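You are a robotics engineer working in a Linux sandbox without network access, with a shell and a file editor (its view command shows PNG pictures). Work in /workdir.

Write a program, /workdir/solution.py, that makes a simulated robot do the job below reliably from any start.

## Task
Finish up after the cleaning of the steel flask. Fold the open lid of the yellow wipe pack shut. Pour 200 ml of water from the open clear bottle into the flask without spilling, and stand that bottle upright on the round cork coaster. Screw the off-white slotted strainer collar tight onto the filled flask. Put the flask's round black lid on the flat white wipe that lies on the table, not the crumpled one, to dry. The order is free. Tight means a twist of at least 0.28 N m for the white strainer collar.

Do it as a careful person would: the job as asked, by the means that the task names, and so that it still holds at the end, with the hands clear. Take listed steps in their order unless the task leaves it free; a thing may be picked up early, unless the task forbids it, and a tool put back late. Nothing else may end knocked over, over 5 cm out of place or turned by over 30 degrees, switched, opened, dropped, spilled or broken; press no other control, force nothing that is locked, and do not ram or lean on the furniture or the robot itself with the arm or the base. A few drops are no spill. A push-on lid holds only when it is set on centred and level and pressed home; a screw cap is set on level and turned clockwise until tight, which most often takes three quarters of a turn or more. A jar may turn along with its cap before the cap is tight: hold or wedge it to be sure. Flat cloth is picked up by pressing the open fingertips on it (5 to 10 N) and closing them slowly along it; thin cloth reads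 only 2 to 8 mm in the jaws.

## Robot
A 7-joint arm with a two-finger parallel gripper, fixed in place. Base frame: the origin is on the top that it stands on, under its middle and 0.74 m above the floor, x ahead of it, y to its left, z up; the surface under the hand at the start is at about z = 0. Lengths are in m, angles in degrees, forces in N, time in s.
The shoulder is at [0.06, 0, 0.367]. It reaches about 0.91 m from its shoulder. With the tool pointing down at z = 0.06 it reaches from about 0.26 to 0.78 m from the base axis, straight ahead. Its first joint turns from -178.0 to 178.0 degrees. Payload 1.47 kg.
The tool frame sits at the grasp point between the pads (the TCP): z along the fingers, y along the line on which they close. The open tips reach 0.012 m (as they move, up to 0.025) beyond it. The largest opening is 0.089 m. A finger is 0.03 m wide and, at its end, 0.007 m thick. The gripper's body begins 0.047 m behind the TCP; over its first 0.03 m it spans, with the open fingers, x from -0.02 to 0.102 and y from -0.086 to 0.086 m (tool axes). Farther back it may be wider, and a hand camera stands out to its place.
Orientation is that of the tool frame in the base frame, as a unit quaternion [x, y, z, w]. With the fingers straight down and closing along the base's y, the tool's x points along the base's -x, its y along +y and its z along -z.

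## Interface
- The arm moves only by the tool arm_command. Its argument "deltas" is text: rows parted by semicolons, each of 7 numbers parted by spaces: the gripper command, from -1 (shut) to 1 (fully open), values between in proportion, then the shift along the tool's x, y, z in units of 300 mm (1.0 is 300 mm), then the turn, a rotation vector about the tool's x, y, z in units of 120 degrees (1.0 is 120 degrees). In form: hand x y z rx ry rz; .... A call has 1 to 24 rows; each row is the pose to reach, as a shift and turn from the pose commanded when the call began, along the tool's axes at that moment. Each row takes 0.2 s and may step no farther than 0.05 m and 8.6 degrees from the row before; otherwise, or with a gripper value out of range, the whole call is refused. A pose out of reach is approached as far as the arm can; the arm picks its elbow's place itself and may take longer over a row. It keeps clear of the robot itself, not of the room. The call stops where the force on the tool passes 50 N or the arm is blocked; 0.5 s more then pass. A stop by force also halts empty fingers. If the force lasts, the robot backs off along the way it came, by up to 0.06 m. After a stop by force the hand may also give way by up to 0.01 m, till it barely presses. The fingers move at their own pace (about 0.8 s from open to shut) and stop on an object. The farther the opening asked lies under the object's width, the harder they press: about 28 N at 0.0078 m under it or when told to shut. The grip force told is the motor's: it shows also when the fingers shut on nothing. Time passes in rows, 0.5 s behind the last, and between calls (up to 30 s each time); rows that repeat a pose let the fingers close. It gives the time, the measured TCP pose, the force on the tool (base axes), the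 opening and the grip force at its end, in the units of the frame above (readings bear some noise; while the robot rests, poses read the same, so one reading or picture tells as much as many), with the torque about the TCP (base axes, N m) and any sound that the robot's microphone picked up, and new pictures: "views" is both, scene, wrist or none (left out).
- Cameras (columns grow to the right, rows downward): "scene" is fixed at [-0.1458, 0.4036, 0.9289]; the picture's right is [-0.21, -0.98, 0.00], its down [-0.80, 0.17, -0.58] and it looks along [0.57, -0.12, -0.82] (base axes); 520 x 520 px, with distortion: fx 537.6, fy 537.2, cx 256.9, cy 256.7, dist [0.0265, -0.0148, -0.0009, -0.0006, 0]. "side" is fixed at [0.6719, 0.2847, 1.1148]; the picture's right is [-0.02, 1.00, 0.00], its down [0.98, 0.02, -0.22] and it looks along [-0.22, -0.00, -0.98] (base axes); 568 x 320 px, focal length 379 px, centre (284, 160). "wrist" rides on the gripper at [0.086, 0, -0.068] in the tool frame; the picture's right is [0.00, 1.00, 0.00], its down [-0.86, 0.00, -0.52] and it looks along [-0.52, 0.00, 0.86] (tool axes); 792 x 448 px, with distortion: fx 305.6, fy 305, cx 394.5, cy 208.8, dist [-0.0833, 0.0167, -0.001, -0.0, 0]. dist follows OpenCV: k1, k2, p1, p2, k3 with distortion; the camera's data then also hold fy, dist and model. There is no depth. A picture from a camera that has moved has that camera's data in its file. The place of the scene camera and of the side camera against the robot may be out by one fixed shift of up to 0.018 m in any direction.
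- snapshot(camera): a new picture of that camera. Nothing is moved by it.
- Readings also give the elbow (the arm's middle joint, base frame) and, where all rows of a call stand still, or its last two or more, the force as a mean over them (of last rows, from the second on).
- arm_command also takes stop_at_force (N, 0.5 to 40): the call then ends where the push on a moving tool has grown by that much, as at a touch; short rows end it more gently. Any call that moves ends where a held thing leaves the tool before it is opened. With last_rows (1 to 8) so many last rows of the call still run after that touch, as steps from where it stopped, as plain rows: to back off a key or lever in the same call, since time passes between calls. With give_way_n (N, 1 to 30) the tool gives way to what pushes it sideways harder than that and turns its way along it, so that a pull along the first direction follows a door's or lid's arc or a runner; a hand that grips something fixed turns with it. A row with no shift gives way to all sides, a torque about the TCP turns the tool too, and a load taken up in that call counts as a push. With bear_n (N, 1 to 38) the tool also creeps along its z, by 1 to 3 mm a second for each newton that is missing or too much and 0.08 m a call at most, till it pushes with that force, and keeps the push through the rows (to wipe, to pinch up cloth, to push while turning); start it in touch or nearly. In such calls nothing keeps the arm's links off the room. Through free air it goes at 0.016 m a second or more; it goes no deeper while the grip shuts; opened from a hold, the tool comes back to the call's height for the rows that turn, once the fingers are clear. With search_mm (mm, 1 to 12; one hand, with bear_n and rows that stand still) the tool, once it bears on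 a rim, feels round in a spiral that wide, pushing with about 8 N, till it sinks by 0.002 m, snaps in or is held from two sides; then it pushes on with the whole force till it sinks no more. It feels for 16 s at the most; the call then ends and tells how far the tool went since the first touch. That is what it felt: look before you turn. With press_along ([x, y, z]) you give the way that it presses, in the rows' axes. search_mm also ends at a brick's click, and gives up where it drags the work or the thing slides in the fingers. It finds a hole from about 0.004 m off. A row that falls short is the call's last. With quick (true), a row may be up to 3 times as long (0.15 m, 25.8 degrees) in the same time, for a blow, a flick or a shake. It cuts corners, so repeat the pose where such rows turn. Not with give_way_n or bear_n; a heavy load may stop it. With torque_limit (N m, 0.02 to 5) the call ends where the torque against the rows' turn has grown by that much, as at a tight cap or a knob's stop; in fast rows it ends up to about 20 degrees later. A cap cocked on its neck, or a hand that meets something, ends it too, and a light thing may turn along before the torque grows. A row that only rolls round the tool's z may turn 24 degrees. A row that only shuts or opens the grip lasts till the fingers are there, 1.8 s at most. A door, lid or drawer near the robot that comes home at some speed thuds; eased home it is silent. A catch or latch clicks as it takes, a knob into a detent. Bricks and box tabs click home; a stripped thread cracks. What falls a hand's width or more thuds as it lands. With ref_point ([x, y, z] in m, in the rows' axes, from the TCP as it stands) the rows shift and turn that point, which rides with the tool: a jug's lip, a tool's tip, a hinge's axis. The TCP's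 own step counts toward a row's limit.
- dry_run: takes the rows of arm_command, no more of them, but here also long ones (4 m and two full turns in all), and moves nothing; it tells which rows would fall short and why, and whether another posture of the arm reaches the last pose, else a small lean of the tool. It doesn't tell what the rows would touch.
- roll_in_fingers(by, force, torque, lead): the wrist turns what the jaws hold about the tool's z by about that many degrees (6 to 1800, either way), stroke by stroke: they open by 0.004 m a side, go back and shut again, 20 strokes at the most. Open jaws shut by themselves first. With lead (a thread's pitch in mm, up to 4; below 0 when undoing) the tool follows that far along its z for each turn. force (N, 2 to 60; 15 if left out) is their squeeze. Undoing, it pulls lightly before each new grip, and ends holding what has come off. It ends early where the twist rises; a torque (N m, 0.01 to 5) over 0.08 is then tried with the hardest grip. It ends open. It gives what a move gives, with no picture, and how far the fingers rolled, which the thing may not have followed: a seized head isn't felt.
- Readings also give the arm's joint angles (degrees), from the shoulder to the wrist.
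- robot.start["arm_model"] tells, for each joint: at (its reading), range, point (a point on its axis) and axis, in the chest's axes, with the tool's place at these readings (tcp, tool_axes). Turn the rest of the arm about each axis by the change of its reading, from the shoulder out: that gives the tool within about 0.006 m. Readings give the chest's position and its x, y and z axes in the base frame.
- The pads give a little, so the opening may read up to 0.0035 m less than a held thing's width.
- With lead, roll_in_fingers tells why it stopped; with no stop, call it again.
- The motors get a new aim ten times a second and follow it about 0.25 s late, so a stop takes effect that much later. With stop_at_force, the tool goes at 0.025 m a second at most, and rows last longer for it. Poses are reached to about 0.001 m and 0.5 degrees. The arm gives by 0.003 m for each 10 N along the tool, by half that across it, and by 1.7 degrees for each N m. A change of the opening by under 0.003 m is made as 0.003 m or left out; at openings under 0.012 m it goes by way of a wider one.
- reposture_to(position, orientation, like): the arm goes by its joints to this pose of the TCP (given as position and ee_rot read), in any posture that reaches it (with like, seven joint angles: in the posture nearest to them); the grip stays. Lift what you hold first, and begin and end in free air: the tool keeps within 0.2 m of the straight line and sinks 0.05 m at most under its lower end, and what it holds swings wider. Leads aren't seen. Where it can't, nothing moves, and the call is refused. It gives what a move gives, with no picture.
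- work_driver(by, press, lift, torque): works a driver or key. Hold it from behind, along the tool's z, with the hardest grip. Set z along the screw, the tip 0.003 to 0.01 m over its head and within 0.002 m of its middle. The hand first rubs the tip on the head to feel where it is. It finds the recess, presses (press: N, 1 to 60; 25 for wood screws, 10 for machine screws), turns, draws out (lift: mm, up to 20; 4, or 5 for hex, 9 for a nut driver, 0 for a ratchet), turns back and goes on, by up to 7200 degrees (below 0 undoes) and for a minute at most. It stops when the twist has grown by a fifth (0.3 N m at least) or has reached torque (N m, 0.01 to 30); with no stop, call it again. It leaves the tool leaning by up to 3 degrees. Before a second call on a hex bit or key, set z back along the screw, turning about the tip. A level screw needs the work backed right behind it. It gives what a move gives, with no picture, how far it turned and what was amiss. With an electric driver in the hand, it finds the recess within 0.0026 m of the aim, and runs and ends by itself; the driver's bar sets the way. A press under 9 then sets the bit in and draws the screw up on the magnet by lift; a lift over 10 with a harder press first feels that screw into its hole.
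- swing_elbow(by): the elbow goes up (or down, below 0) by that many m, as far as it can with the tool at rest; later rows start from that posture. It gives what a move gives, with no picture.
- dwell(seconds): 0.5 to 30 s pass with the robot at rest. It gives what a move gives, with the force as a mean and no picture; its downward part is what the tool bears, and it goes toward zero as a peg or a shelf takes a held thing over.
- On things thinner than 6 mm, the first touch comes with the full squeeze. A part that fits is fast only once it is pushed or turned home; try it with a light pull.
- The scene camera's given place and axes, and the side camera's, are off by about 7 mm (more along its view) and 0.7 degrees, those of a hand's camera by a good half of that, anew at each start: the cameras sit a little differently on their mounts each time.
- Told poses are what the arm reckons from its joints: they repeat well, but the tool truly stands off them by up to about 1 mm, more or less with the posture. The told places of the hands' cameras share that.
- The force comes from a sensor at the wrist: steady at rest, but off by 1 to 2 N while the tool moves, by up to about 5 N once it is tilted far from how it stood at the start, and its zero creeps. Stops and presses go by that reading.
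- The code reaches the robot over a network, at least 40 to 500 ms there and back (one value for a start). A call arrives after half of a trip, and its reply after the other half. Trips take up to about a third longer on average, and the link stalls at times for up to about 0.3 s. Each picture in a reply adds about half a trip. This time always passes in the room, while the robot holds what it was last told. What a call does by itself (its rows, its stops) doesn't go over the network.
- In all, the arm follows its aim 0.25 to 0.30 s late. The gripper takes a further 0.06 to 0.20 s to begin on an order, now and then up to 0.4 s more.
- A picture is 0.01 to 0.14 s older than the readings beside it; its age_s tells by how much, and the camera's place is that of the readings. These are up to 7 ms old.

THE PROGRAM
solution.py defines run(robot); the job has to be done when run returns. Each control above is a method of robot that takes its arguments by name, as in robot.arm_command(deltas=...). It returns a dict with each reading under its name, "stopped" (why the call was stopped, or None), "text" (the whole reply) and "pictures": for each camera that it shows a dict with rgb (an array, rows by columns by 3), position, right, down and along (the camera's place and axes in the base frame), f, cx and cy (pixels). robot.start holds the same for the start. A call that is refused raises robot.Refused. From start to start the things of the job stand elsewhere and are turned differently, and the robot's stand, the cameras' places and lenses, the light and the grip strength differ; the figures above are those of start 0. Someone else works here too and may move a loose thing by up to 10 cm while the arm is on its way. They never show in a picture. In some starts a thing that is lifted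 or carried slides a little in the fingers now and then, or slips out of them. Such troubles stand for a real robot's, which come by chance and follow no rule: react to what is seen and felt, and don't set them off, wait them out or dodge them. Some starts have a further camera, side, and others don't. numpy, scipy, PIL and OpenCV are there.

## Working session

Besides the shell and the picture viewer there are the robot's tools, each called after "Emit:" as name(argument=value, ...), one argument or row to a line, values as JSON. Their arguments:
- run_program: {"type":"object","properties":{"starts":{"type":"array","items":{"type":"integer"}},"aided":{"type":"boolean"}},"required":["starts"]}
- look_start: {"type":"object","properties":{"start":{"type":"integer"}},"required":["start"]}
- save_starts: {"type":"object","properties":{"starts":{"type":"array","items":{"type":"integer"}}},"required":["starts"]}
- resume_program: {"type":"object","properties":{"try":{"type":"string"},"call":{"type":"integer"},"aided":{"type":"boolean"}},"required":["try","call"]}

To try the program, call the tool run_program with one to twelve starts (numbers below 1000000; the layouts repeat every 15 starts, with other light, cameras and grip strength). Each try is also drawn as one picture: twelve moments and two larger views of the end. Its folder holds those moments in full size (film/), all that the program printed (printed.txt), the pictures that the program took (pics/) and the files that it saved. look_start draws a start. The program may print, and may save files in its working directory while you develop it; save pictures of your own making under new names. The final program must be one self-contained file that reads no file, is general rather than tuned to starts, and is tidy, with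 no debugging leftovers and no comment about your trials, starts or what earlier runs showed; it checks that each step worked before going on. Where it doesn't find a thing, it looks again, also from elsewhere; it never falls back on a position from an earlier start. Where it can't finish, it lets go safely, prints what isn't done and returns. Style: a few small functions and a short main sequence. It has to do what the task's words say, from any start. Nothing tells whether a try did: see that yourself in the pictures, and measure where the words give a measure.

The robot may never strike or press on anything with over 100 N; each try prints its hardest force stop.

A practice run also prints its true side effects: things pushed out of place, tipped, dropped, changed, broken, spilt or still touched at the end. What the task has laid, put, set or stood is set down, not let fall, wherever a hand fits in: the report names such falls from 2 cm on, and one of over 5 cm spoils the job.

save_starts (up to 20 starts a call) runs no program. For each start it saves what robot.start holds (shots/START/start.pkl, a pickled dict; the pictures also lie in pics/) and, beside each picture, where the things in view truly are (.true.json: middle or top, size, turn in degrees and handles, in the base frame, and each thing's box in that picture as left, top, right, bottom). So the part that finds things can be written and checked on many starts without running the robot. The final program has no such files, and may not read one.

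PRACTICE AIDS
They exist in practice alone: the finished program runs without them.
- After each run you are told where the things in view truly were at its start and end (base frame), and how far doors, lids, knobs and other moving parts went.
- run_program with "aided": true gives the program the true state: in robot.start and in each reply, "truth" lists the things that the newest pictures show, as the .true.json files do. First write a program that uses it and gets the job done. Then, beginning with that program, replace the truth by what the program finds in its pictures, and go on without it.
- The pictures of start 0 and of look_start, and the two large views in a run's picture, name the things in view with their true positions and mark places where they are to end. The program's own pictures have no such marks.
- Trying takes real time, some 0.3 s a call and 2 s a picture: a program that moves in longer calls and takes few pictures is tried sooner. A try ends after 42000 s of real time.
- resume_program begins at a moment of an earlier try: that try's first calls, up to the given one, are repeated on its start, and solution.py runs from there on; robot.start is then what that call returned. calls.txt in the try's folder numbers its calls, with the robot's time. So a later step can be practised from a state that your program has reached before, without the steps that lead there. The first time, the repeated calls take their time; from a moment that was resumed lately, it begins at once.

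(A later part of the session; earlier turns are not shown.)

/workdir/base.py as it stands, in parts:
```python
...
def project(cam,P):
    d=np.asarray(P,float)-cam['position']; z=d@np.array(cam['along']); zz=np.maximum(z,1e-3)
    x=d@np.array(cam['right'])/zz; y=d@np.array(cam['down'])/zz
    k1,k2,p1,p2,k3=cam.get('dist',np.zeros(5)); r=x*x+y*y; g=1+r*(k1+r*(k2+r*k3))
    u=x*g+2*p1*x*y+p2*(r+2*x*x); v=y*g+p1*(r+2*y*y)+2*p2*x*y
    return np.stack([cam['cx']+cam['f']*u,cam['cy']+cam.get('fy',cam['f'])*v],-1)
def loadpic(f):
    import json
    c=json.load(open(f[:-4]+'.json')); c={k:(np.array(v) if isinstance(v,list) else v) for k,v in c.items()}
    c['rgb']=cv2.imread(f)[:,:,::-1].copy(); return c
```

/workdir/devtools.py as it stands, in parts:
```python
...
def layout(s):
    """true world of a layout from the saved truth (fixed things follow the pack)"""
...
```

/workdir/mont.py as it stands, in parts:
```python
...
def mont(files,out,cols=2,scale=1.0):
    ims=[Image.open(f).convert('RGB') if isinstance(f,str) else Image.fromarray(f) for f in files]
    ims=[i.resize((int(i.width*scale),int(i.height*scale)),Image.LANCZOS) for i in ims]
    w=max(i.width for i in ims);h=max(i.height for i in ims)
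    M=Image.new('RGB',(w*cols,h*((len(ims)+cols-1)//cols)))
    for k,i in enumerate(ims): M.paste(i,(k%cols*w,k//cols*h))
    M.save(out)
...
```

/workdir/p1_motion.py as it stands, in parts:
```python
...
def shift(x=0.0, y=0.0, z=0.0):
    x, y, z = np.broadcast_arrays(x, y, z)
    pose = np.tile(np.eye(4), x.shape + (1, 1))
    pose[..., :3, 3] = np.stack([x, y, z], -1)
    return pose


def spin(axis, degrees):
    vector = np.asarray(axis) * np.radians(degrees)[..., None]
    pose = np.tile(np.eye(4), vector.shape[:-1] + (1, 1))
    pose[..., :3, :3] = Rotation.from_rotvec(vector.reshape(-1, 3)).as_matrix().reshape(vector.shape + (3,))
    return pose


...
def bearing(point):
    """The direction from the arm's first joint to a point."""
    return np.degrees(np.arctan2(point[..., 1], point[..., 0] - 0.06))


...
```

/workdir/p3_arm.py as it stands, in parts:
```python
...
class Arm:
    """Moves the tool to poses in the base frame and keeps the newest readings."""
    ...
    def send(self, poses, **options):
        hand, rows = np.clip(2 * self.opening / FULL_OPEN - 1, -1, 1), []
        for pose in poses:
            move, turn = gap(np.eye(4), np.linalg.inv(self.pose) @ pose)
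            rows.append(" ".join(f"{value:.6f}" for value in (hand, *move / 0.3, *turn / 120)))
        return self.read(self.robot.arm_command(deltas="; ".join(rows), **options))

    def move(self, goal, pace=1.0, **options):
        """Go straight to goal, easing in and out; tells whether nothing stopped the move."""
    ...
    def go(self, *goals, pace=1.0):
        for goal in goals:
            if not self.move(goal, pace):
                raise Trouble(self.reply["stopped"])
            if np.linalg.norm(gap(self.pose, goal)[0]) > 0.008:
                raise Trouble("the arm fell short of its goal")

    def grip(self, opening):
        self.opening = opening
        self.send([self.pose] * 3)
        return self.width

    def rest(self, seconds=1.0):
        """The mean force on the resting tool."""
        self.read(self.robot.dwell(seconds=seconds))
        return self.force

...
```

Emit:
resume_program(
  try="006_start3",
  call=15,
  aided=true,
)

```text
start 3: the program ran to its end; ended at 71 s after 23 calls; force stops 0; side effects: flask collar is still touched; picture: runs/008_start3/film.png
truly, at the start (base frame, m): wipe pack lid middle [0.571, 0.49, 0.075], turned to 115.0 degrees (shut 0.0, open 150.0); water bottle middle [0.62, 0.131, 0.09], turned 135.0 degrees; steel flask middle [0.602, 0.243, 0.107], turned -31.0 degrees; coaster middle [0.217, 0.469, 0.003], turned -40.0 degrees; black flask lid middle [0.692, 0.319, 0.013], turned 15.0 degrees; folded wipe middle [0.769, 0.155, 0.001], its own corners [[0.769, 0.065, 0.0], [0.677, 0.202, 0.0], [0.734, 0.228, 0.0], [0.77, 0.072, 0.001]], 63% lying open; blue bottle cap middle [0.428, 0.123, 0.159], turned 135.0 degrees
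truly, at the end (base frame, m): wipe pack lid middle [0.609, 0.474, 0.05], turned to -0.0 degrees (shut 0.0, open 150.0); water bottle middle [0.62, 0.131, 0.09], turned 135.0 degrees; steel flask middle [0.602, 0.243, 0.107], turned -31.0 degrees; coaster middle [0.217, 0.469, 0.003], turned -40.0 degrees; black flask lid middle [0.692, 0.319, 0.013], turned 15.0 degrees; folded wipe middle [0.769, 0.155, 0.001], its own corners [[0.769, 0.065, 0.0], [0.677, 0.202, 0.0], [0.734, 0.228, 0.0], [0.77, 0.072, 0.001]], 63% lying open; white strainer collar middle [0.602, 0.243, 0.221], turned 135.0 degrees; blue bottle cap middle [0.428, 0.123, 0.159], turned 135.0 degrees; frosted bottle middle [0.428, 0.123, 0.082], turned 135.0 degrees; used toothpick middle [0.781, 0.283, 0.001], turned 111.0 degrees; crumpled wipe middle [0.782, 0.362, 0.008], its own corners [[0.846, 0.331, 0.005], [0.806, 0.411, 0.01], [0.712, 0.401, 0.009], [0.831, 0.292, 0.003]], 51% lying open; flat remote power key middle [0.622, 0.017, 0.014], slid to -0.0 (shut 0.0, open 0.001); wet wipe pack middle [0.609, 0.475, 0.026], turned 67.0 degrees; flat remote number three key middle [0.633, 0.009, 0.014], slid to -0.0 (shut 0.0, open 0.001); flat remote number six key middle [0.642, 0.002, 0.014], slid to -0.0 (shut 0.0, open 0.001); flat remote number nine key middle [0.652, -0.006, 0.014], slid to -0.0 (shut 0.0, open 0.001)
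truly, parts that move: wipe pack lid turns from 0 (shut) to 150 (open) degrees: 115 at the start, -0 to 115 on the way, -0 at the end; flat remote power key slides from 0 (shut) to 1 (open) mm: -0 at the start, -0 to -0 on the way, -0 at the end; flat remote number three key slides from 0 (shut) to 1 (open) mm: -0 at the start, -0 to -0 on the way, -0 at the end; flat remote number six key slides from 0 (shut) to 1 (open) mm: -0 at the start, -0 to -0 on the way, -0 at the end; flat remote number nine key slides from 0 (shut) to 1 (open) mm: -0 at the start, -0 to -0 on the way, -0 at the end
rd': 'click'}
    [([0.613, 0.477, 0.05], -0.0)]
30 t 38.1 p [0.6298, 0.4675, 0.0774] F [-6.74, -5.55, 28.47] T [-0.28, 0.34, -0.01] w 0.0 ff 21.3 {}
    [([0.615, 0.479, 0.05], -0.0)]
36 t 40.4 p [0.6317, 0.4693, 0.0773] F [-7.57, -6.07, 34.81] T [-0.37, 0.41, -0.01] w 0.0 ff 21.7 {}
    [([0.617, 0.48, 0.05], -0.0)]
t: 40.4
position: [0.6317, 0.4693, 0.0773]
ee_rot: [0.935, 0.342, 0.087, -0.031]
contact_force: [-7.2, -5.8, 35.8]
mean force: [-7.57, -6.07, 34.81]
wrist_torque: [-0.37, 0.41, -0.01]
width: 0.0
finger_force: 21.7
joint angles: [38.8, 67.8, 1.1, 55.7, -1.3, 46.0, -0.3]
elbow: [0.286, 0.1828, 0.4289]
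joints allow a turn about the tool's z of: [190.0, -190.0]
chest position: [-0.0001, -0.0, 0.367]
chest axes: [[1.0, 0.0, 0.0008], [0.0, 1.0, 0.0006], [-0.0008, -0.0006, 1.0]]
 t 42.0 p [0.6248, 0.4645, 0.1238] F [-0.2, 0.0, -0.1] T [0.01, -0.03, -0.02] w 0.0 ff 22.7 {}
    {'name': 'wipe pack lid', 'centre': [0.609, 0.474, 0.05], 'handles': [[0.639, 0.462, 0.05]], 'moves': 'turns', 'axis': [-0.39, -0.92, 0.0], 'pivot': [0.583, 0.486, 0.049], 'now': -0.0, 'shut_open': [0.0, 150.0]}
    {'name': 'wet wipe pack', 'centre': [0.609, 0.475, 0.026], 'yaw': 67.0, 'tilt': 0, 'foot_top_z': [0.0, 0.051]}
0.024551307010293087 [ 3.34166936e+01  3.74102317e+01  2.31338667e-02  1.22201031e+02
 -4.36416671e-02  2.03868010e+01  2.16187314e-02]
[-0.29 -0.05 -0.12]
grip t 59.2 p [0.4664, 0.269, 0.0269] F [-0.3, -0.04, -0.04] T [0.02, -0.03, 0.0] w 0.0621 ff 27.8 {}
[-0.4  -0.16 -0.49]
 t 68.3 p [0.6014, 0.2429, 0.2549] F [-0.46, 0.14, -0.51] T [-0.03, -0.07, -0.01] w 0.0621 ff 27.4 {}
    {'name': 'steel flask', 'centre': [0.602, 0.243, 0.107], 'yaw': -31.0, 'tilt': 0, 'foot_top_z': [0.0, 0.213]}
    {'name': 'white strainer collar', 'centre': [0.602, 0.243, 0.247], 'yaw': 135.0, 'tilt': 0, 'foot_top_z': [0.228, 0.265]}
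seat t 70.5 p [0.6022, 0.2433, 0.2292] F [-0.4, -0.1, 0.4] T [-0.02, -0.02, 0.01] w 0.0621 ff 27.6 {'stopped': "stopped in row 5: the force on the tool changed by as much as was asked; the commanded pose now lies on the row's line, as far along as the tool got", 'stopped in row 5': "the force on the tool changed by as much as was asked; the commanded pose now lies on the row's line, as far along as the tool got"}
    {'name': 'steel flask', 'centre': [0.602, 0.243, 0.107], 'yaw': -31.0, 'tilt': 0, 'foot_top_z': [0.0, 0.213]}
    {'name': 'white strainer collar', 'centre': [0.602, 0.243, 0.221], 'yaw': 135.0, 'tilt': 0, 'foot_top_z': [0.202, 0.239]}
```

```bash
cd /workdir && R=$(ls -d runs/* | tail -1); echo $R; head -22 $R/printed.txt | cut -c1-400; ls $R/pics/*.png | xargs -n1 basename | tr '\n' ' '; tail -4 $R/calls.txt
```

```text
runs/008_start3
10 t 31.3 p [0.6256, 0.4639, 0.0798] F [-2.6, -2.28, 8.33] T [-0.14, 0.13, 0.0] w 0.0 ff 22.0 {}
    [([0.61, 0.475, 0.051], 3.1)]
18 t 33.6 p [0.6274, 0.4655, 0.079] F [-4.04, -3.63, 16.26] T [-0.22, 0.22, -0.01] w 0.0 ff 21.5 {}
    [([0.612, 0.477, 0.051], 1.9)]
24 t 35.9 p [0.628, 0.4662, 0.0773] F [-5.83, -4.93, 22.44] T [-0.27, 0.3, -0.02] w 0.0 ff 22.6 {'heard': 'click'}
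    [([0.613, 0.477, 0.05], -0.0)]
30 t 38.1 p [0.6298, 0.4675, 0.0774] F [-6.74, -5.55, 28.47] T [-0.28, 0.34, -0.01] w 0.0 ff 21.3 {}
    [([0.615, 0.479, 0.05], -0.0)]
36 t 40.4 p [0.6317, 0.4693, 0.0773] F [-7.57, -6.07, 34.81] T [-0.37, 0.41, -0.01] w 0.0 ff 21.7 {}
    [([0.617, 0.48, 0.05], -0.0)]
t: 40.4
position: [0.6317, 0.4693, 0.0773]
ee_rot: [0.935, 0.342, 0.087, -0.031]
contact_force: [-7.2, -5.8, 35.8]
mean force: [-7.57, -6.07, 34.81]
wrist_torque: [-0.37, 0.41, -0.01]
width: 0.0
finger_force: 21.7
joint angles: [38.8, 67.8, 1.1, 55.7, -1.3, 46.0, -0.3]
elbow: [0.286, 0.1828, 0.4289]
joints allow a turn about the tool's z of: [190.0, -190.0]
chest position: [-0.0001, -0.0, 0.367]
022_scene.png 023_scene.png 024_scene.png 025_scene.png 026_scene.png 027_scene.png 030_scene.png 030_wrist.png 036_wrist.png 044_wrist.png 047_scene.png 047_wrist.png 048_scene.png 048_wrist.png 35 66.4 s arm_command
36 67.5 s arm_command
37 68.3 s arm_command
38 70.5 s arm_command
```

```bash
cd /workdir
cat >> devtools.py <<'E'
def get(r,name):
    for t in r.get('truth',[]):
        if t['name']==name: return t
    return {}
def yaw(pose): return np.degrees(np.arctan2(pose[1,1],pose[0,1]))
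def resume(robot,s):
    import os
    here=os.getcwd(); os.chdir('/workdir'); W=layout(s); os.chdir(here)
    if 'arm_model' not in robot.start: robot.start['arm_model']=pickle.load(open(f'/workdir/shots/{s%15}/start.pkl','rb'))['arm_model']
    return Arm(robot),W
E
cat > solution.py <<'E'
import sys,os; sys.path.insert(0,'/workdir')
from devtools import *
def run(robot):
    a,W=resume(robot,3); a.opening=0
    def show(tag):
        r=a.reply; f=get(r,'steel flask'); c=get(r,'white strainer collar')
        print(tag,'yaw%.0f'%yaw(a.pose),r['position'],'F',a.force,'T',r['wrist_torque'],'w',r['width'],r.get('heard'),(r['stopped'] or '')[:60],'|',f.get('centre'),f.get('yaw'),f.get('tilt'),c.get('centre'),c.get('yaw'),c.get('tilt'),set(c)-{'name','centre','size','yaw','tilt','foot_top_z','box'})
    for stroke in range(3):
        for k in range(4):
            a.send([a.pose@spin(Z,d) for d in (8,16,24,32,40,40,40,40)],bear_n=5,views='wrist'); show(k)
        a.grip(0.075); a.send([a.pose],views='wrist'); show('open')
        g=W.at['flask']@shift(0,0,a.pose[2,3])@aim(yaw(a.pose)+90+160,90.)
        a.move(g); a.grip(0); a.send([a.pose],views='wrist'); show('shut')
E
```

```text
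(no output)
```

Emit:
resume_program(
  try="008_start3",
  call=38,
  aided=true,
)

```text
start 3: the program ran to its end; ended at 140 s after 30 calls; force stops 0; side effects: flask collar is still touched; picture: runs/009_start3/film.png
truly, at the start (base frame, m): wipe pack lid middle [0.571, 0.49, 0.075], turned to 115.0 degrees (shut 0.0, open 150.0); water bottle middle [0.62, 0.131, 0.09], turned 135.0 degrees; steel flask middle [0.602, 0.243, 0.107], turned -31.0 degrees; coaster middle [0.217, 0.469, 0.003], turned -40.0 degrees; black flask lid middle [0.692, 0.319, 0.013], turned 15.0 degrees; folded wipe middle [0.769, 0.155, 0.001], its own corners [[0.769, 0.065, 0.0], [0.677, 0.202, 0.0], [0.734, 0.228, 0.0], [0.77, 0.072, 0.001]], 63% lying open; blue bottle cap middle [0.428, 0.123, 0.159], turned 135.0 degrees
truly, at the end (base frame, m): wipe pack lid middle [0.609, 0.474, 0.05], turned to -0.0 degrees (shut 0.0, open 150.0); water bottle middle [0.62, 0.131, 0.09], turned 135.0 degrees; steel flask middle [0.603, 0.243, 0.107], turned -6.0 degrees; coaster middle [0.217, 0.469, 0.003], turned -40.0 degrees; black flask lid middle [0.692, 0.319, 0.013], turned 15.0 degrees; folded wipe middle [0.769, 0.155, 0.001], its own corners [[0.769, 0.065, 0.0], [0.677, 0.202, 0.0], [0.734, 0.228, 0.0], [0.77, 0.072, 0.001]], 63% lying open; white strainer collar middle [0.602, 0.243, 0.219], turned 15.0 degrees; blue bottle cap middle [0.428, 0.123, 0.159], turned 135.0 degrees; frosted bottle middle [0.428, 0.123, 0.082], turned 135.0 degrees; used toothpick middle [0.781, 0.283, 0.001], turned 111.0 degrees; crumpled wipe middle [0.782, 0.362, 0.008], its own corners [[0.846, 0.331, 0.005], [0.806, 0.411, 0.01], [0.712, 0.401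, 0.009], [0.831, 0.292, 0.003]], 51% lying open; flat remote power key middle [0.622, 0.017, 0.014], slid to -0.0 (shut 0.0, open 0.001); wet wipe pack middle [0.609, 0.475, 0.026], turned 67.0 degrees; flat remote number three key middle [0.633, 0.009, 0.014], slid to -0.0 (shut 0.0, open 0.001); flat remote number six key middle [0.642, 0.002, 0.014], slid to -0.0 (shut 0.0, open 0.001); flat remote number nine key middle [0.652, -0.006, 0.014], slid to -0.0 (shut 0.0, open 0.001)
truly, parts that move: wipe pack lid turns from 0 (shut) to 150 (open) degrees: 115 at the start, -0 to 115 on the way, -0 at the end; flat remote power key slides from 0 (shut) to 1 (open) mm: -0 at the start, -0 to -0 on the way, -0 at the end; flat remote number three key slides from 0 (shut) to 1 (open) mm: -0 at the start, -0 to -0 on the way, -0 at the end; flat remote number six key slides from 0 (shut) to 1 (open) mm: -0 at the start, -0 to -0 on the way, -0 at the end; flat remote number nine key slides from 0 (shut) to 1 (open) mm: -0 at the start, -0 to -0 on the way, -0 at the end; flat remote number two key slides from 0 (shut) to 1 (open) mm: -0 at the start, -0 to -0 on the way, -0 at the end
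5, 0.03] w 0.0621 None  | [0.603, 0.243, 0.107] -119.0 0 [0.603, 0.243, 0.22] 16.0 0 set()
3 yaw143 [0.603, 0.2432, 0.2286] F [-0.66 -0.83  4.86] T [-0.02, 0.06, 0.03] w 0.0621 None  | [0.603, 0.243, 0.107] -145.0 0 [0.603, 0.243, 0.22] -25.0 0 set()
open yaw144 [0.603, 0.2432, 0.2285] F [-0.32 -0.02 -0.06] T [0.0, -0.05, 0.0] w 0.0752 None  | [0.603, 0.243, 0.107] -145.0 0 [0.603, 0.243, 0.22] -25.0 0 set()
shut yaw-56 [0.6029, 0.2432, 0.229] F [-0.23  0.07 -0.07] T [-0.03, -0.02, 0.0] w 0.0632 None  | [0.603, 0.243, 0.107] -145.0 0 [0.603, 0.243, 0.22] -25.0 0 set()
0 yaw-96 [0.6047, 0.2419, 0.229] F [ 0.31 -1.93  5.25] T [-0.22, -0.05, 0.01] w 0.0632 None  | [0.605, 0.242, 0.107] -171.0 0 [0.605, 0.242, 0.22] -65.0 0 set()
1 yaw-136 [0.6039, 0.2432, 0.2283] F [-0.5  -0.53  4.91] T [-0.03, 0.13, 0.02] w 0.0632 None  | [0.604, 0.243, 0.107] 164.0 0 [0.604, 0.243, 0.22] -105.0 0 set()
2 yaw-176 [0.6036, 0.2428, 0.2282] F [-0.84 -0.81  5.47] T [-0.06, 0.08, 0.03] w 0.0632 None  | [0.604, 0.243, 0.107] 136.0 0 [0.604, 0.243, 0.22] -145.0 0 set()
3 yaw144 [0.603, 0.2432, 0.2282] F [-1.43 -0.42  5.13] T [-0.06, 0.09, 0.01] w 0.0632 None  | [0.603, 0.243, 0.107] 107.0 0 [0.603, 0.243, 0.22] 175.0 0 set()
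open yaw144 [0.6028, 0.2432, 0.2281] F [-0.14  0.23 -0.08] T [-0.03, -0.02, 0.0] w 0.0752 None  | [0.603, 0.243, 0.107] 107.0 0 [0.603, 0.243, 0.22] 175.0 0 set()
shut yaw-56 [0.6026, 0.2432, 0.2283] F [-0.05 -0.03 -0.11] T [-0.02, -0.02, 0.0] w 0.0637 None  | [0.603, 0.243, 0.107] 107.0 0 [0.603, 0.243, 0.22] 175.0 0 set()
0 yaw-96 [0.6039, 0.2426, 0.228] F [-0.14 -0.84  4.8 ] T [-0.23, -0.02, 0.0] w 0.0637 None  | [0.604, 0.243, 0.107] 77.0 0 [0.604, 0.243, 0.22] 135.0 0 set()
1 yaw-136 [0.6034, 0.2423, 0.2278] F [-0.34 -1.19  4.92] T [-0.09, 0.11, 0.03] w 0.0637 None  | [0.604, 0.242, 0.107] 50.0 0 [0.604, 0.242, 0.219] 95.0 0 set()
2 yaw-176 [0.6026, 0.2428, 0.2279] F [-0.54 -1.2   4.99] T [-0.11, 0.12, 0.03] w 0.0637 None  | [0.603, 0.242, 0.107] 23.0 0 [0.603, 0.243, 0.219] 56.0 0 set()
3 yaw144 [0.6027, 0.2431, 0.2277] F [-0.6  -0.72  5.05] T [-0.06, 0.09, 0.02] w 0.0637 None  | [0.603, 0.243, 0.107] -6.0 0 [0.603, 0.243, 0.219] 15.0 0 set()
open yaw144 [0.6025, 0.2431, 0.2276] F [-0.17  0.27 -0.2 ] T [-0.04, -0.02, 0.0] w 0.0755 None  | [0.603, 0.243, 0.107] -6.0 0 [0.603, 0.243, 0.219] 15.0 0 set()
shut yaw-56 [0.602, 0.2432, 0.2276] F [0.11 0.05 0.11] T [-0.04, 0.0, 0.0] w 0.0632 None  | [0.603, 0.243, 0.107] -6.0 0 [0.602, 0.243, 0.219] 15.0 0 set()
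```

```bash
cd /workdir && R=$(ls -d runs/* | tail -1); echo $R; head -22 $R/printed.txt | cut -c1-400
```

```text
runs/009_start3
0 yaw-97 [0.6023, 0.2438, 0.2291] F [-1.44 -0.45  4.77] T [-0.02, 0.04, 0.01] w 0.0621 None  | [0.603, 0.244, 0.107] -61.0 0 [0.603, 0.244, 0.221] 95.0 0 set()
1 yaw-136 [0.6028, 0.2432, 0.2289] F [-0.66 -1.1   4.81] T [-0.05, 0.07, 0.01] w 0.0621 None  | [0.603, 0.243, 0.107] -89.0 0 [0.603, 0.243, 0.221] 55.0 0 set()
2 yaw-176 [0.6028, 0.2434, 0.2288] F [-0.78 -0.3   4.23] T [-0.02, 0.05, 0.03] w 0.0621 None  | [0.603, 0.243, 0.107] -119.0 0 [0.603, 0.243, 0.22] 16.0 0 set()
3 yaw143 [0.603, 0.2432, 0.2286] F [-0.66 -0.83  4.86] T [-0.02, 0.06, 0.03] w 0.0621 None  | [0.603, 0.243, 0.107] -145.0 0 [0.603, 0.243, 0.22] -25.0 0 set()
open yaw144 [0.603, 0.2432, 0.2285] F [-0.32 -0.02 -0.06] T [0.0, -0.05, 0.0] w 0.0752 None  | [0.603, 0.243, 0.107] -145.0 0 [0.603, 0.243, 0.22] -25.0 0 set()
shut yaw-56 [0.6029, 0.2432, 0.229] F [-0.23  0.07 -0.07] T [-0.03, -0.02, 0.0] w 0.0632 None  | [0.603, 0.243, 0.107] -145.0 0 [0.603, 0.243, 0.22] -25.0 0 set()
0 yaw-96 [0.6047, 0.2419, 0.229] F [ 0.31 -1.93  5.25] T [-0.22, -0.05, 0.01] w 0.0632 None  | [0.605, 0.242, 0.107] -171.0 0 [0.605, 0.242, 0.22] -65.0 0 set()
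1 yaw-136 [0.6039, 0.2432, 0.2283] F [-0.5  -0.53  4.91] T [-0.03, 0.13, 0.02] w 0.0632 None  | [0.604, 0.243, 0.107] 164.0 0 [0.604, 0.243, 0.22] -105.0 0 set()
2 yaw-176 [0.6036, 0.2428, 0.2282] F [-0.84 -0.81  5.47] T [-0.06, 0.08, 0.03] w 0.0632 None  | [0.604, 0.243, 0.107] 136.0 0 [0.604, 0.243, 0.22] -145.0 0 set()
3 yaw144 [0.603, 0.2432, 0.2282] F [-1.43 -0.42  5.13] T [-0.06, 0.09, 0.01] w 0.0632 None  | [0.603, 0.243, 0.107] 107.0 0 [0.603, 0.243, 0.22] 175.0 0 set()
open yaw144 [0.6028, 0.2432, 0.2281] F [-0.14  0.23 -0.08] T [-0.03, -0.02, 0.0] w 0.0752 None  | [0.603, 0.243, 0.107] 107.0 0 [0.603, 0.243, 0.22] 175.0 0 set()
shut yaw-56 [0.6026, 0.2432, 0.2283] F [-0.05 -0.03 -0.11] T [-0.02, -0.02, 0.0] w 0.0637 None  | [0.603, 0.243, 0.107] 107.0 0 [0.603, 0.243, 0.22] 175.0 0 set()
0 yaw-96 [0.6039, 0.2426, 0.228] F [-0.14 -0.84  4.8 ] T [-0.23, -0.02, 0.0] w 0.0637 None  | [0.604, 0.243, 0.107] 77.0 0 [0.604, 0.243, 0.22] 135.0 0 set()
1 yaw-136 [0.6034, 0.2423, 0.2278] F [-0.34 -1.19  4.92] T [-0.09, 0.11, 0.03] w 0.0637 None  | [0.604, 0.242, 0.107] 50.0 0 [0.604, 0.242, 0.219] 95.0 0 set()
2 yaw-176 [0.6026, 0.2428, 0.2279] F [-0.54 -1.2   4.99] T [-0.11, 0.12, 0.03] w 0.0637 None  | [0.603, 0.242, 0.107] 23.0 0 [0.603, 0.243, 0.219] 56.0 0 set()
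3 yaw144 [0.6027, 0.2431, 0.2277] F [-0.6  -0.72  5.05] T [-0.06, 0.09, 0.02] w 0.0637 None  | [0.603, 0.243, 0.107] -6.0 0 [0.603, 0.243, 0.219] 15.0 0 set()
open yaw144 [0.6025, 0.2431, 0.2276] F [-0.17  0.27 -0.2 ] T [-0.04, -0.02, 0.0] w 0.0755 None  | [0.603, 0.243, 0.107] -6.0 0 [0.603, 0.243, 0.219] 15.0 0 set()
shut yaw-56 [0.602, 0.2432, 0.2276] F [0.11 0.05 0.11] T [-0.04, 0.0, 0.0] w 0.0632 None  | [0.603, 0.243, 0.107] -6.0 0 [0.602, 0.243, 0.219] 15.0 0 set()
```

```bash
cd /workdir && cat > solution.py <<'E'
import sys,os; sys.path.insert(0,'/workdir')
from devtools import *
def run(robot):
    a,W=resume(robot,3); a.opening=0
    def show(tag):
        r=a.reply; f=get(r,'steel flask'); c=get(r,'white strainer collar')
        print(tag,'yaw%.0f'%yaw(a.pose),r['position'],'F',a.force,'T',r['wrist_torque'],'w',r['width'],r.get('heard'),(r['stopped'] or '')[:60],'|',f.get('centre'),f.get('yaw'),f.get('tilt'),c.get('centre'),c.get('yaw'),c.get('tilt'))
    c=W.at['flask'][:3,3]
    def centre():
        d=c-a.pose[:3,3]; d[2]=0; return shift(*d)@a.pose
    for stroke in range(4):
        for f in (8,16,24,30):
            a.send([centre()]*5,bear_n=f,views='wrist' if f==30 else 'none'); 
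            if stroke==0 or f==30: show(f)
        for k in range(4):
            p=centre(); a.send([p@spin(Z,d) for d in (8,16,24,32,40,40,40,40)],bear_n=30,views='wrist',torque_limit=0.45); show(k)
        for f in (20,10,2): a.send([centre()]*5,bear_n=f)
        show('ease')
        a.grip(0.075); a.send([a.pose],views='wrist'); show('open')
        g=W.at['flask']@shift(0,0,a.pose[2,3])@aim(30.,90.)
        a.move(g); a.grip(0); 
E
```

```text
(no output)
```

Emit:
resume_program(
  try="008_start3",
  call=38,
  aided=true,
)

```text
start 3: the program ran to its end; ended at 202 s after 64 calls; force stops 0; side effects: flask is still touched; picture: runs/010_start3/film.png
truly, at the start (base frame, m): wipe pack lid middle [0.571, 0.49, 0.075], turned to 115.0 degrees (shut 0.0, open 150.0); water bottle middle [0.62, 0.131, 0.09], turned 135.0 degrees; steel flask middle [0.602, 0.243, 0.107], turned -31.0 degrees; coaster middle [0.217, 0.469, 0.003], turned -40.0 degrees; black flask lid middle [0.692, 0.319, 0.013], turned 15.0 degrees; folded wipe middle [0.769, 0.155, 0.001], its own corners [[0.769, 0.065, 0.0], [0.677, 0.202, 0.0], [0.734, 0.228, 0.0], [0.77, 0.072, 0.001]], 63% lying open; blue bottle cap middle [0.428, 0.123, 0.159], turned 135.0 degrees
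truly, at the end (base frame, m): wipe pack lid middle [0.609, 0.474, 0.05], turned to -0.0 degrees (shut 0.0, open 150.0); water bottle middle [0.62, 0.131, 0.09], turned 135.0 degrees; steel flask middle [0.598, 0.24, 0.107], turned 91.0 degrees; coaster middle [0.217, 0.469, 0.003], turned -40.0 degrees; black flask lid middle [0.692, 0.319, 0.013], turned 15.0 degrees; folded wipe middle [0.769, 0.155, 0.001], its own corners [[0.769, 0.065, 0.0], [0.677, 0.202, 0.0], [0.734, 0.228, 0.0], [0.77, 0.072, 0.001]], 63% lying open; white strainer collar middle [0.598, 0.24, 0.216], turned -125.0 degrees; blue bottle cap middle [0.428, 0.123, 0.159], turned 135.0 degrees; frosted bottle middle [0.428, 0.123, 0.082], turned 135.0 degrees; used toothpick middle [0.781, 0.283, 0.001], turned 111.0 degrees; crumpled wipe middle [0.782, 0.362, 0.008], its own corners [[0.846, 0.331, 0.005], [0.806, 0.411, 0.01], [0.712, 0.401, 0.009], [0.831, 0.292, 0.003]], 51% lying open; flat remote power key middle [0.622, 0.017, 0.014], slid to -0.0 (shut 0.0, open 0.001); wet wipe pack middle [0.609, 0.475, 0.026], turned 67.0 degrees; flat remote number three key middle [0.633, 0.009, 0.014], slid to -0.0 (shut 0.0, open 0.001); flat remote number six key middle [0.642, 0.002, 0.014], slid to -0.0 (shut 0.0, open 0.001); flat remote number nine key middle [0.652, -0.006, 0.014], slid to -0.0 (shut 0.0, open 0.001)
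truly, parts that move: wipe pack lid turns from 0 (shut) to 150 (open) degrees: 115 at the start, -0 to 115 on the way, -0 at the end; flat remote power key slides from 0 (shut) to 1 (open) mm: -0 at the start, -0 to -0 on the way, -0 at the end; flat remote number three key slides from 0 (shut) to 1 (open) mm: -0 at the start, -0 to -0 on the way, -0 at the end; flat remote number six key slides from 0 (shut) to 1 (open) mm: -0 at the start, -0 to -0 on the way, -0 at the end; flat remote number nine key slides from 0 (shut) to 1 (open) mm: -0 at the start, -0 to -0 on the way, -0 at the end; flat remote number two key slides from 0 (shut) to 1 (open) mm: -0 at the start, -0 to -0 on the way, -0 at the end
3.17] T [0.26, -0.33, 0.02] w 0.0624 None  | [0.601, 0.245, 0.107] -36.0 1 [0.603, 0.245, 0.217] 178.0 1
open yaw140 [0.5991, 0.2408, 0.2157] F [-0.11  0.16 -0.3 ] T [-0.03, 0.0, 0.01] w 0.0752 None  | [0.599, 0.244, 0.107] -36.0 0 [0.599, 0.244, 0.217] 178.0 0
30 yaw-60 [0.6035, 0.2444, 0.2155] F [-4.91  1.46 28.78] T [0.1, 0.28, -0.01] w 0.0632 None  | [0.601, 0.244, 0.107] -36.0 1 [0.602, 0.244, 0.217] 178.0 1
0 yaw-100 [0.6026, 0.2429, 0.2145] F [-3.85  1.62 29.56] T [-0.22, 0.11, 0.0] w 0.0632 None  | [0.601, 0.244, 0.107] -36.0 1 [0.602, 0.243, 0.217] 138.0 1
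1 yaw-140 [0.6033, 0.2414, 0.2123] F [ 0.31  1.68 29.19] T [-0.27, 0.24, 0.07] w 0.0632 None  | [0.603, 0.243, 0.107] -44.0 0 [0.603, 0.243, 0.216] 98.0 0
2 yaw-180 [0.6014, 0.2414, 0.212] F [-2.25 -0.75 29.92] T [-0.06, 0.45, 0.29] w 0.0632 None  | [0.602, 0.243, 0.107] -84.0 0 [0.602, 0.243, 0.216] 59.0 0
3 yaw140 [0.6028, 0.2435, 0.2116] F [-9.500e-01 -1.000e-02  2.997e+01] T [0.13, 0.21, 0.2] w 0.0627 None  | [0.604, 0.245, 0.107] -124.0 0 [0.604, 0.245, 0.216] 19.0 0
ease yaw140 [0.5979, 0.2415, 0.212] F [1.6  0.87 3.9 ] T [0.07, -0.23, 0.01] w 0.0627 None  | [0.6, 0.243, 0.107] -124.0 1 [0.599, 0.243, 0.216] 19.0 1
open yaw140 [0.5973, 0.2412, 0.2097] F [ 0.05  0.03 -0.24] T [-0.01, 0.02, 0.0] w 0.0749 None  | [0.601, 0.244, 0.107] -124.0 0 [0.601, 0.244, 0.216] 19.0 0
30 yaw-60 [0.6043, 0.2442, 0.2101] F [-5.84 -1.08 29.07] T [0.11, 0.41, 0.07] w 0.0632 None  | [0.604, 0.244, 0.107] -124.0 1 [0.605, 0.245, 0.217] 19.0 1
0 yaw-100 [0.6048, 0.2439, 0.2043] F [ 0.98  2.34 26.74] T [-0.15, -0.02, 0.09] w 0.0632 None  | [0.606, 0.244, 0.107] -164.0 0 [0.606, 0.244, 0.216] -21.0 0
1 yaw-124 [0.6013, 0.237, 0.1944] F [-0.1  0.1  0.1] T [-0.08, 0.03, 0.0] w 0.0627 None stopped in row 5: the held thing left the tool; the commande | [0.604, 0.236, 0.107] 172.0 0 [0.604, 0.236, 0.216] -44.0 0
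2 yaw-164 [0.6089, 0.2434, 0.1938] F [-5.06 -5.01 30.15] T [-0.35, 0.53, 0.09] w 0.0637 None  | [0.61, 0.241, 0.107] 132.0 0 [0.61, 0.241, 0.216] -85.0 0
3 yaw156 [0.6017, 0.2451, 0.1939] F [-6.02 -2.92 29.95] T [-0.22, 0.44, 0.01] w 0.064 None  | [0.6, 0.242, 0.107] 91.0 0 [0.601, 0.242, 0.216] -125.0 0
ease yaw156 [0.5988, 0.2405, 0.1947] F [0.44 2.02 3.67] T [0.22, 0.01, -0.03] w 0.0627 None  | [0.598, 0.238, 0.107] 92.0 1 [0.598, 0.237, 0.216] -125.0 0
open yaw156 [0.5981, 0.2389, 0.1928] F [-0.08  0.42  0.99] T [-0.05, -0.03, 0.01] w 0.0755 None  | [0.6, 0.236, 0.107] 92.0 1 [0.601, 0.234, 0.217] -125.0 1
```

```bash
cd /workdir && R=$(ls -d runs/* | tail -1); echo $R; head -18 $R/printed.txt | cut -c1-400
```

```text
runs/010_start3
8 yaw-57 [0.6026, 0.2434, 0.2291] F [-2.88 -0.86  8.14] T [-0.1, 0.22, 0.0] w 0.0621 None  | [0.603, 0.243, 0.107] -31.0 0 [0.603, 0.243, 0.221] 135.0 0
16 yaw-57 [0.6035, 0.2436, 0.2291] F [-3.77 -1.44 14.86] T [-0.06, 0.32, 0.01] w 0.0621 None  | [0.603, 0.244, 0.107] -31.0 0 [0.604, 0.244, 0.221] 135.0 0
24 yaw-57 [0.6038, 0.2439, 0.229] F [-4.45 -1.74 22.5 ] T [0.04, 0.22, 0.02] w 0.0621 None  | [0.603, 0.244, 0.107] -31.0 1 [0.604, 0.244, 0.221] 135.0 0
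30 yaw-57 [0.6039, 0.2437, 0.2288] F [-4.82 -1.99 28.76] T [0.11, 0.11, 0.0] w 0.0621 None  | [0.604, 0.244, 0.107] -31.0 1 [0.605, 0.244, 0.221] 135.0 1
0 yaw-96 [0.6027, 0.2434, 0.2278] F [-4.42 -0.67 29.78] T [-0.21, 0.02, 0.0] w 0.0621 None  | [0.603, 0.244, 0.107] -31.0 0 [0.603, 0.244, 0.22] 96.0 0
1 yaw-136 [0.6021, 0.2435, 0.2268] F [-3.2   0.99 29.92] T [-0.13, 0.14, 0.04] w 0.0624 None  | [0.603, 0.244, 0.107] -31.0 0 [0.603, 0.244, 0.22] 56.0 0
2 yaw-176 [0.6022, 0.2435, 0.2258] F [-2.88  0.92 29.44] T [-0.09, 0.11, 0.05] w 0.0624 None  | [0.603, 0.244, 0.107] -31.0 0 [0.603, 0.244, 0.219] 16.0 0
3 yaw144 [0.6023, 0.2432, 0.2246] F [-2.45  2.11 29.57] T [0.12, -0.02, 0.06] w 0.0621 None  | [0.603, 0.244, 0.107] -31.0 0 [0.603, 0.244, 0.219] -24.0 0
ease yaw144 [0.5982, 0.242, 0.2249] F [1.7  0.81 3.31] T [-0.05, -0.25, 0.02] w 0.0621 None  | [0.599, 0.242, 0.107] -32.0 0 [0.599, 0.242, 0.219] -24.0 0
open yaw144 [0.5974, 0.2418, 0.2227] F [-0.18  0.06 -0.06] T [-0.01, -0.02, 0.0] w 0.0752 None  | [0.599, 0.242, 0.107] -31.0 0 [0.599, 0.242, 0.219] -24.0 0
30 yaw-60 [0.6041, 0.2438, 0.2227] F [-4.64  0.53 28.94] T [-0.01, 0.23, -0.05] w 0.0624 None  | [0.6, 0.242, 0.107] -31.0 1 [0.602, 0.242, 0.219] -24.0 1
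0 yaw-100 [0.6024, 0.2416, 0.2209] F [-4.49 -0.7  29.83] T [-0.19, 0.09, 0.03] w 0.0624 None  | [0.599, 0.242, 0.107] -32.0 0 [0.599, 0.242, 0.218] -63.0 0
1 yaw-140 [0.6015, 0.2412, 0.2197] F [-5.17 -2.36 29.97] T [-0.28, 0.32, 0.06] w 0.0624 None  | [0.6, 0.244, 0.107] -35.0 0 [0.6, 0.244, 0.218] -103.0 0
2 yaw-180 [0.6022, 0.2428, 0.2191] F [-5.39 -2.63 29.64] T [-0.03, 0.35, 0.04] w 0.0624 None  | [0.601, 0.245, 0.107] -36.0 1 [0.603, 0.246, 0.218] -142.0 1
3 yaw140 [0.6027, 0.2442, 0.2182] F [-4.19 -1.37 29.34] T [0.08, 0.25, 0.03] w 0.0624 None  | [0.602, 0.246, 0.107] -36.0 2 [0.605, 0.247, 0.218] 178.0 2
ease yaw140 [0.6008, 0.2424, 0.218] F [0.35 1.26 3.17] T [0.26, -0.33, 0.02] w 0.0624 None  | [0.601, 0.245, 0.107] -36.0 1 [0.603, 0.245, 0.217] 178.0 1
open yaw140 [0.5991, 0.2408, 0.2157] F [-0.11  0.16 -0.3 ] T [-0.03, 0.0, 0.01] w 0.0752 None  | [0.599, 0.244, 0.107] -36.0 0 [0.599, 0.244, 0.217] 178.0 0
30 yaw-60 [0.6035, 0.2444, 0.2155] F [-4.91  1.46 28.78] T [0.1, 0.28, -0.01] w 0.0632 None  | [0.601, 0.244, 0.107] -36.0 1 [0.602, 0.244, 0.217] 178.0 1
```

```bash
cd /workdir
cat > ortho.py <<'E'
from base import *
def ortho(cam,c,z,half=0.05,res=0.0002):
    g=np.arange(-half,half,res); y,x=np.meshgrid(g,g)
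    uv=project(cam,np.stack([x+c[0],y+c[1],0*x+z],-1)).astype(np.float32)
    return cv2.remap(cam['rgb'],uv[...,0],uv[...,1],cv2.INTER_CUBIC)
def section(cam,c,z0,z1,half=0.05,res=0.0004):
    d=np.array(c)-cam['position'][:2]; d/=np.linalg.norm(d); n=np.array([d[1],-d[0]])
    a,z=np.meshgrid(np.arange(-half,half,res),np.arange(z1,z0,-res))
    uv=project(cam,np.stack([c[0]+a*n[0],c[1]+a*n[1],z],-1)).astype(np.float32)
    im=cv2.remap(cam['rgb'],uv[...,0],uv[...,1],cv2.INTER_CUBIC)
    for g in np.arange(np.ceil(z0*100)/100,z1,0.01): cv2.line(im,(0,int((z1-g)/res)),(12 if round(g*100)%5 else 999,int((z1-g)/res)),(0,255,0),1)
    for g in np.arange(-half,half,0.01): cv2.line(im,(int(round((g+half)/res)),0),(int(round((g+half)/res)),999),(0,255,0),1) if abs(round(g*100)) in(2,3) else 0
    return im
E
python3 - <<'E'
from ortho import *; from mont import mont
c=loadpic('runs/008_start3/pics/036_wrist.png'); ims=[]
for z in (0.037,):
    im=ortho(c,(0.467,0.269),z)
    for g in range(0,500,50): cv2.line(im,(g,245),(g,255),(0,255,0),1); cv2.line(im,(245,g),(255,g),(0,255,0),1)
    ims.append(im)
c=loadpic('runs/002_start0/pics/014_wrist.png'); im=ortho(c,(0.519,0.188),0.213)
for g in range(0,500,50): cv2.line(im,(g,245),(g,255),(0,255,0),1); cv2.line(im,(245,g),(255,g),(0,255,0),1)
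ims.append(im)
c=loadpic('runs/006_start3/pics/004_wrist.png')
ims.append(np.hstack([section(c,(0.602,0.243),0.03,0.23),section(c,(0.62,0.131),0.0,0.2)]))
mont(ims,'v/a.png',3)
E
```

```text
(no output)
```

View /workdir/v/a.png

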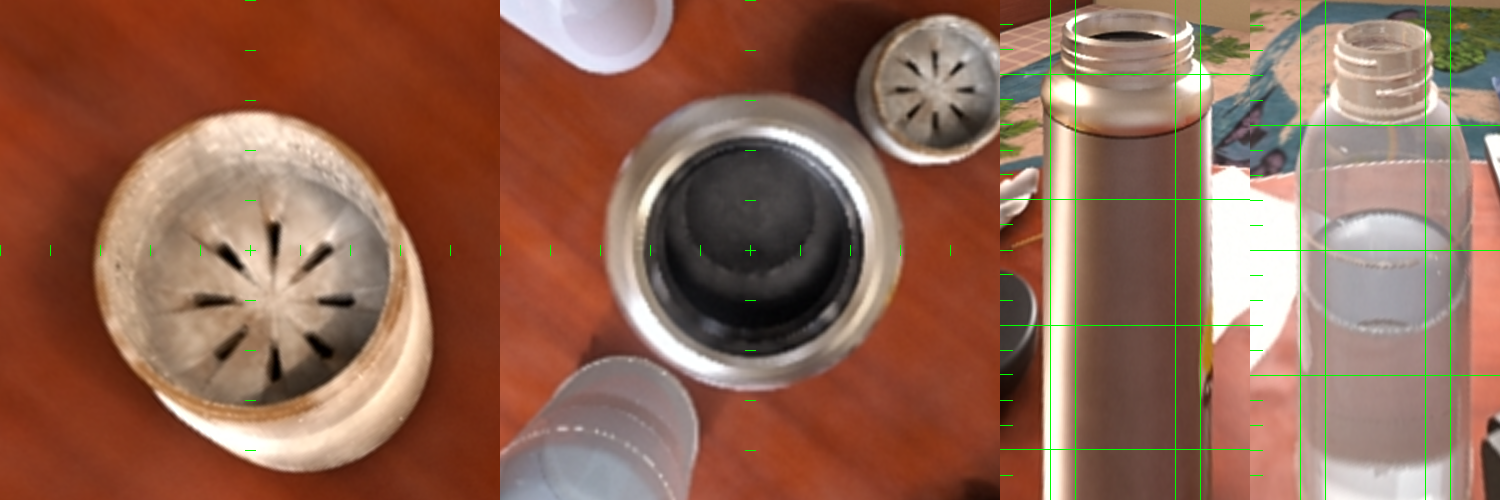

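```bash
cd /workdir
cat > solution.py <<'E'
import sys,os; sys.path.insert(0,'/workdir')
from devtools import *
np.set_printoptions(suppress=True,precision=3)
def run(robot):
    a,W=resume(robot,3); a.opening=0
    foot=W.at['flask'][:3,3].copy()
    def show(tag):
        r=a.reply; f=get(r,'steel flask'); c=get(r,'white strainer collar')
        print(tag,'y%.0f'%yaw(a.pose),r['position'],'F',a.force,'Tz',r['wrist_torque'][2],'M',mom()[:2],'w',r['width'],r.get('heard') or '',(r['stopped'] or '')[:50],'|',f.get('centre',[0,0])[:2],f.get('yaw'),f.get('tilt'),c.get('centre',[0,0,0])[2],c.get('yaw'))
    def mom(): return np.array(a.reply['wrist_torque'])-T0+np.cross(a.pose[:3,3]-foot,a.force-F0)
    def servo(load,turn=0,**kw):
        M=mom(); h=a.pose[2,3]-foot[2]; dz=np.clip(-(load-(a.force-F0)[2])*0.0007,-0.008,0.008)
        rad=spin(Z,bearing(foot))[:3,0]
        d=np.array([M[1]/h*0.0008,-M[0]/h*0.0008,dz])+0.25*dz*rad
        n=max(2,int(np.ceil(abs(turn)/6)))
        a.send([shift(*d*min(1,k/n))@a.pose@spin(Z,turn*min(1,k/n)) for k in range(1,n+3)],views='wrist',**kw)
    a.grip(0.075); a.go(shift(0,0,0.03)@a.pose); a.grip(0.047)
    for stroke in range(3):
        g=W.at['flask']@shift(0,0,0.239+0.0215+0.006)@aim(bearing(foot)+ 90,90.); a.go(g)
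        F0=a.rest(1); T0=np.array(a.reply['wrist_torque'])
        a.move(shift(0,0,-0.02)@g,0.2,stop_at_force=3,views='wrist'); show('touch')
        for k in range(4): servo(20); show('p')
        for k in range(6):
            servo(20,30,torque_limit=0.12); show('t')
            if a.reply['stopped'] or abs(a.reply['wrist_torque'][2]-T0[2])>0.13: break
        else:
            for k in range(3): servo(0)
            a.move(shift(0,0,0.015)@a.pose); show('up'); continue
        for k in range(6): servo(44); show('P')
        for k in range(8): servo(44,2); show('T')
        break
E
```

```text
(no output)
```

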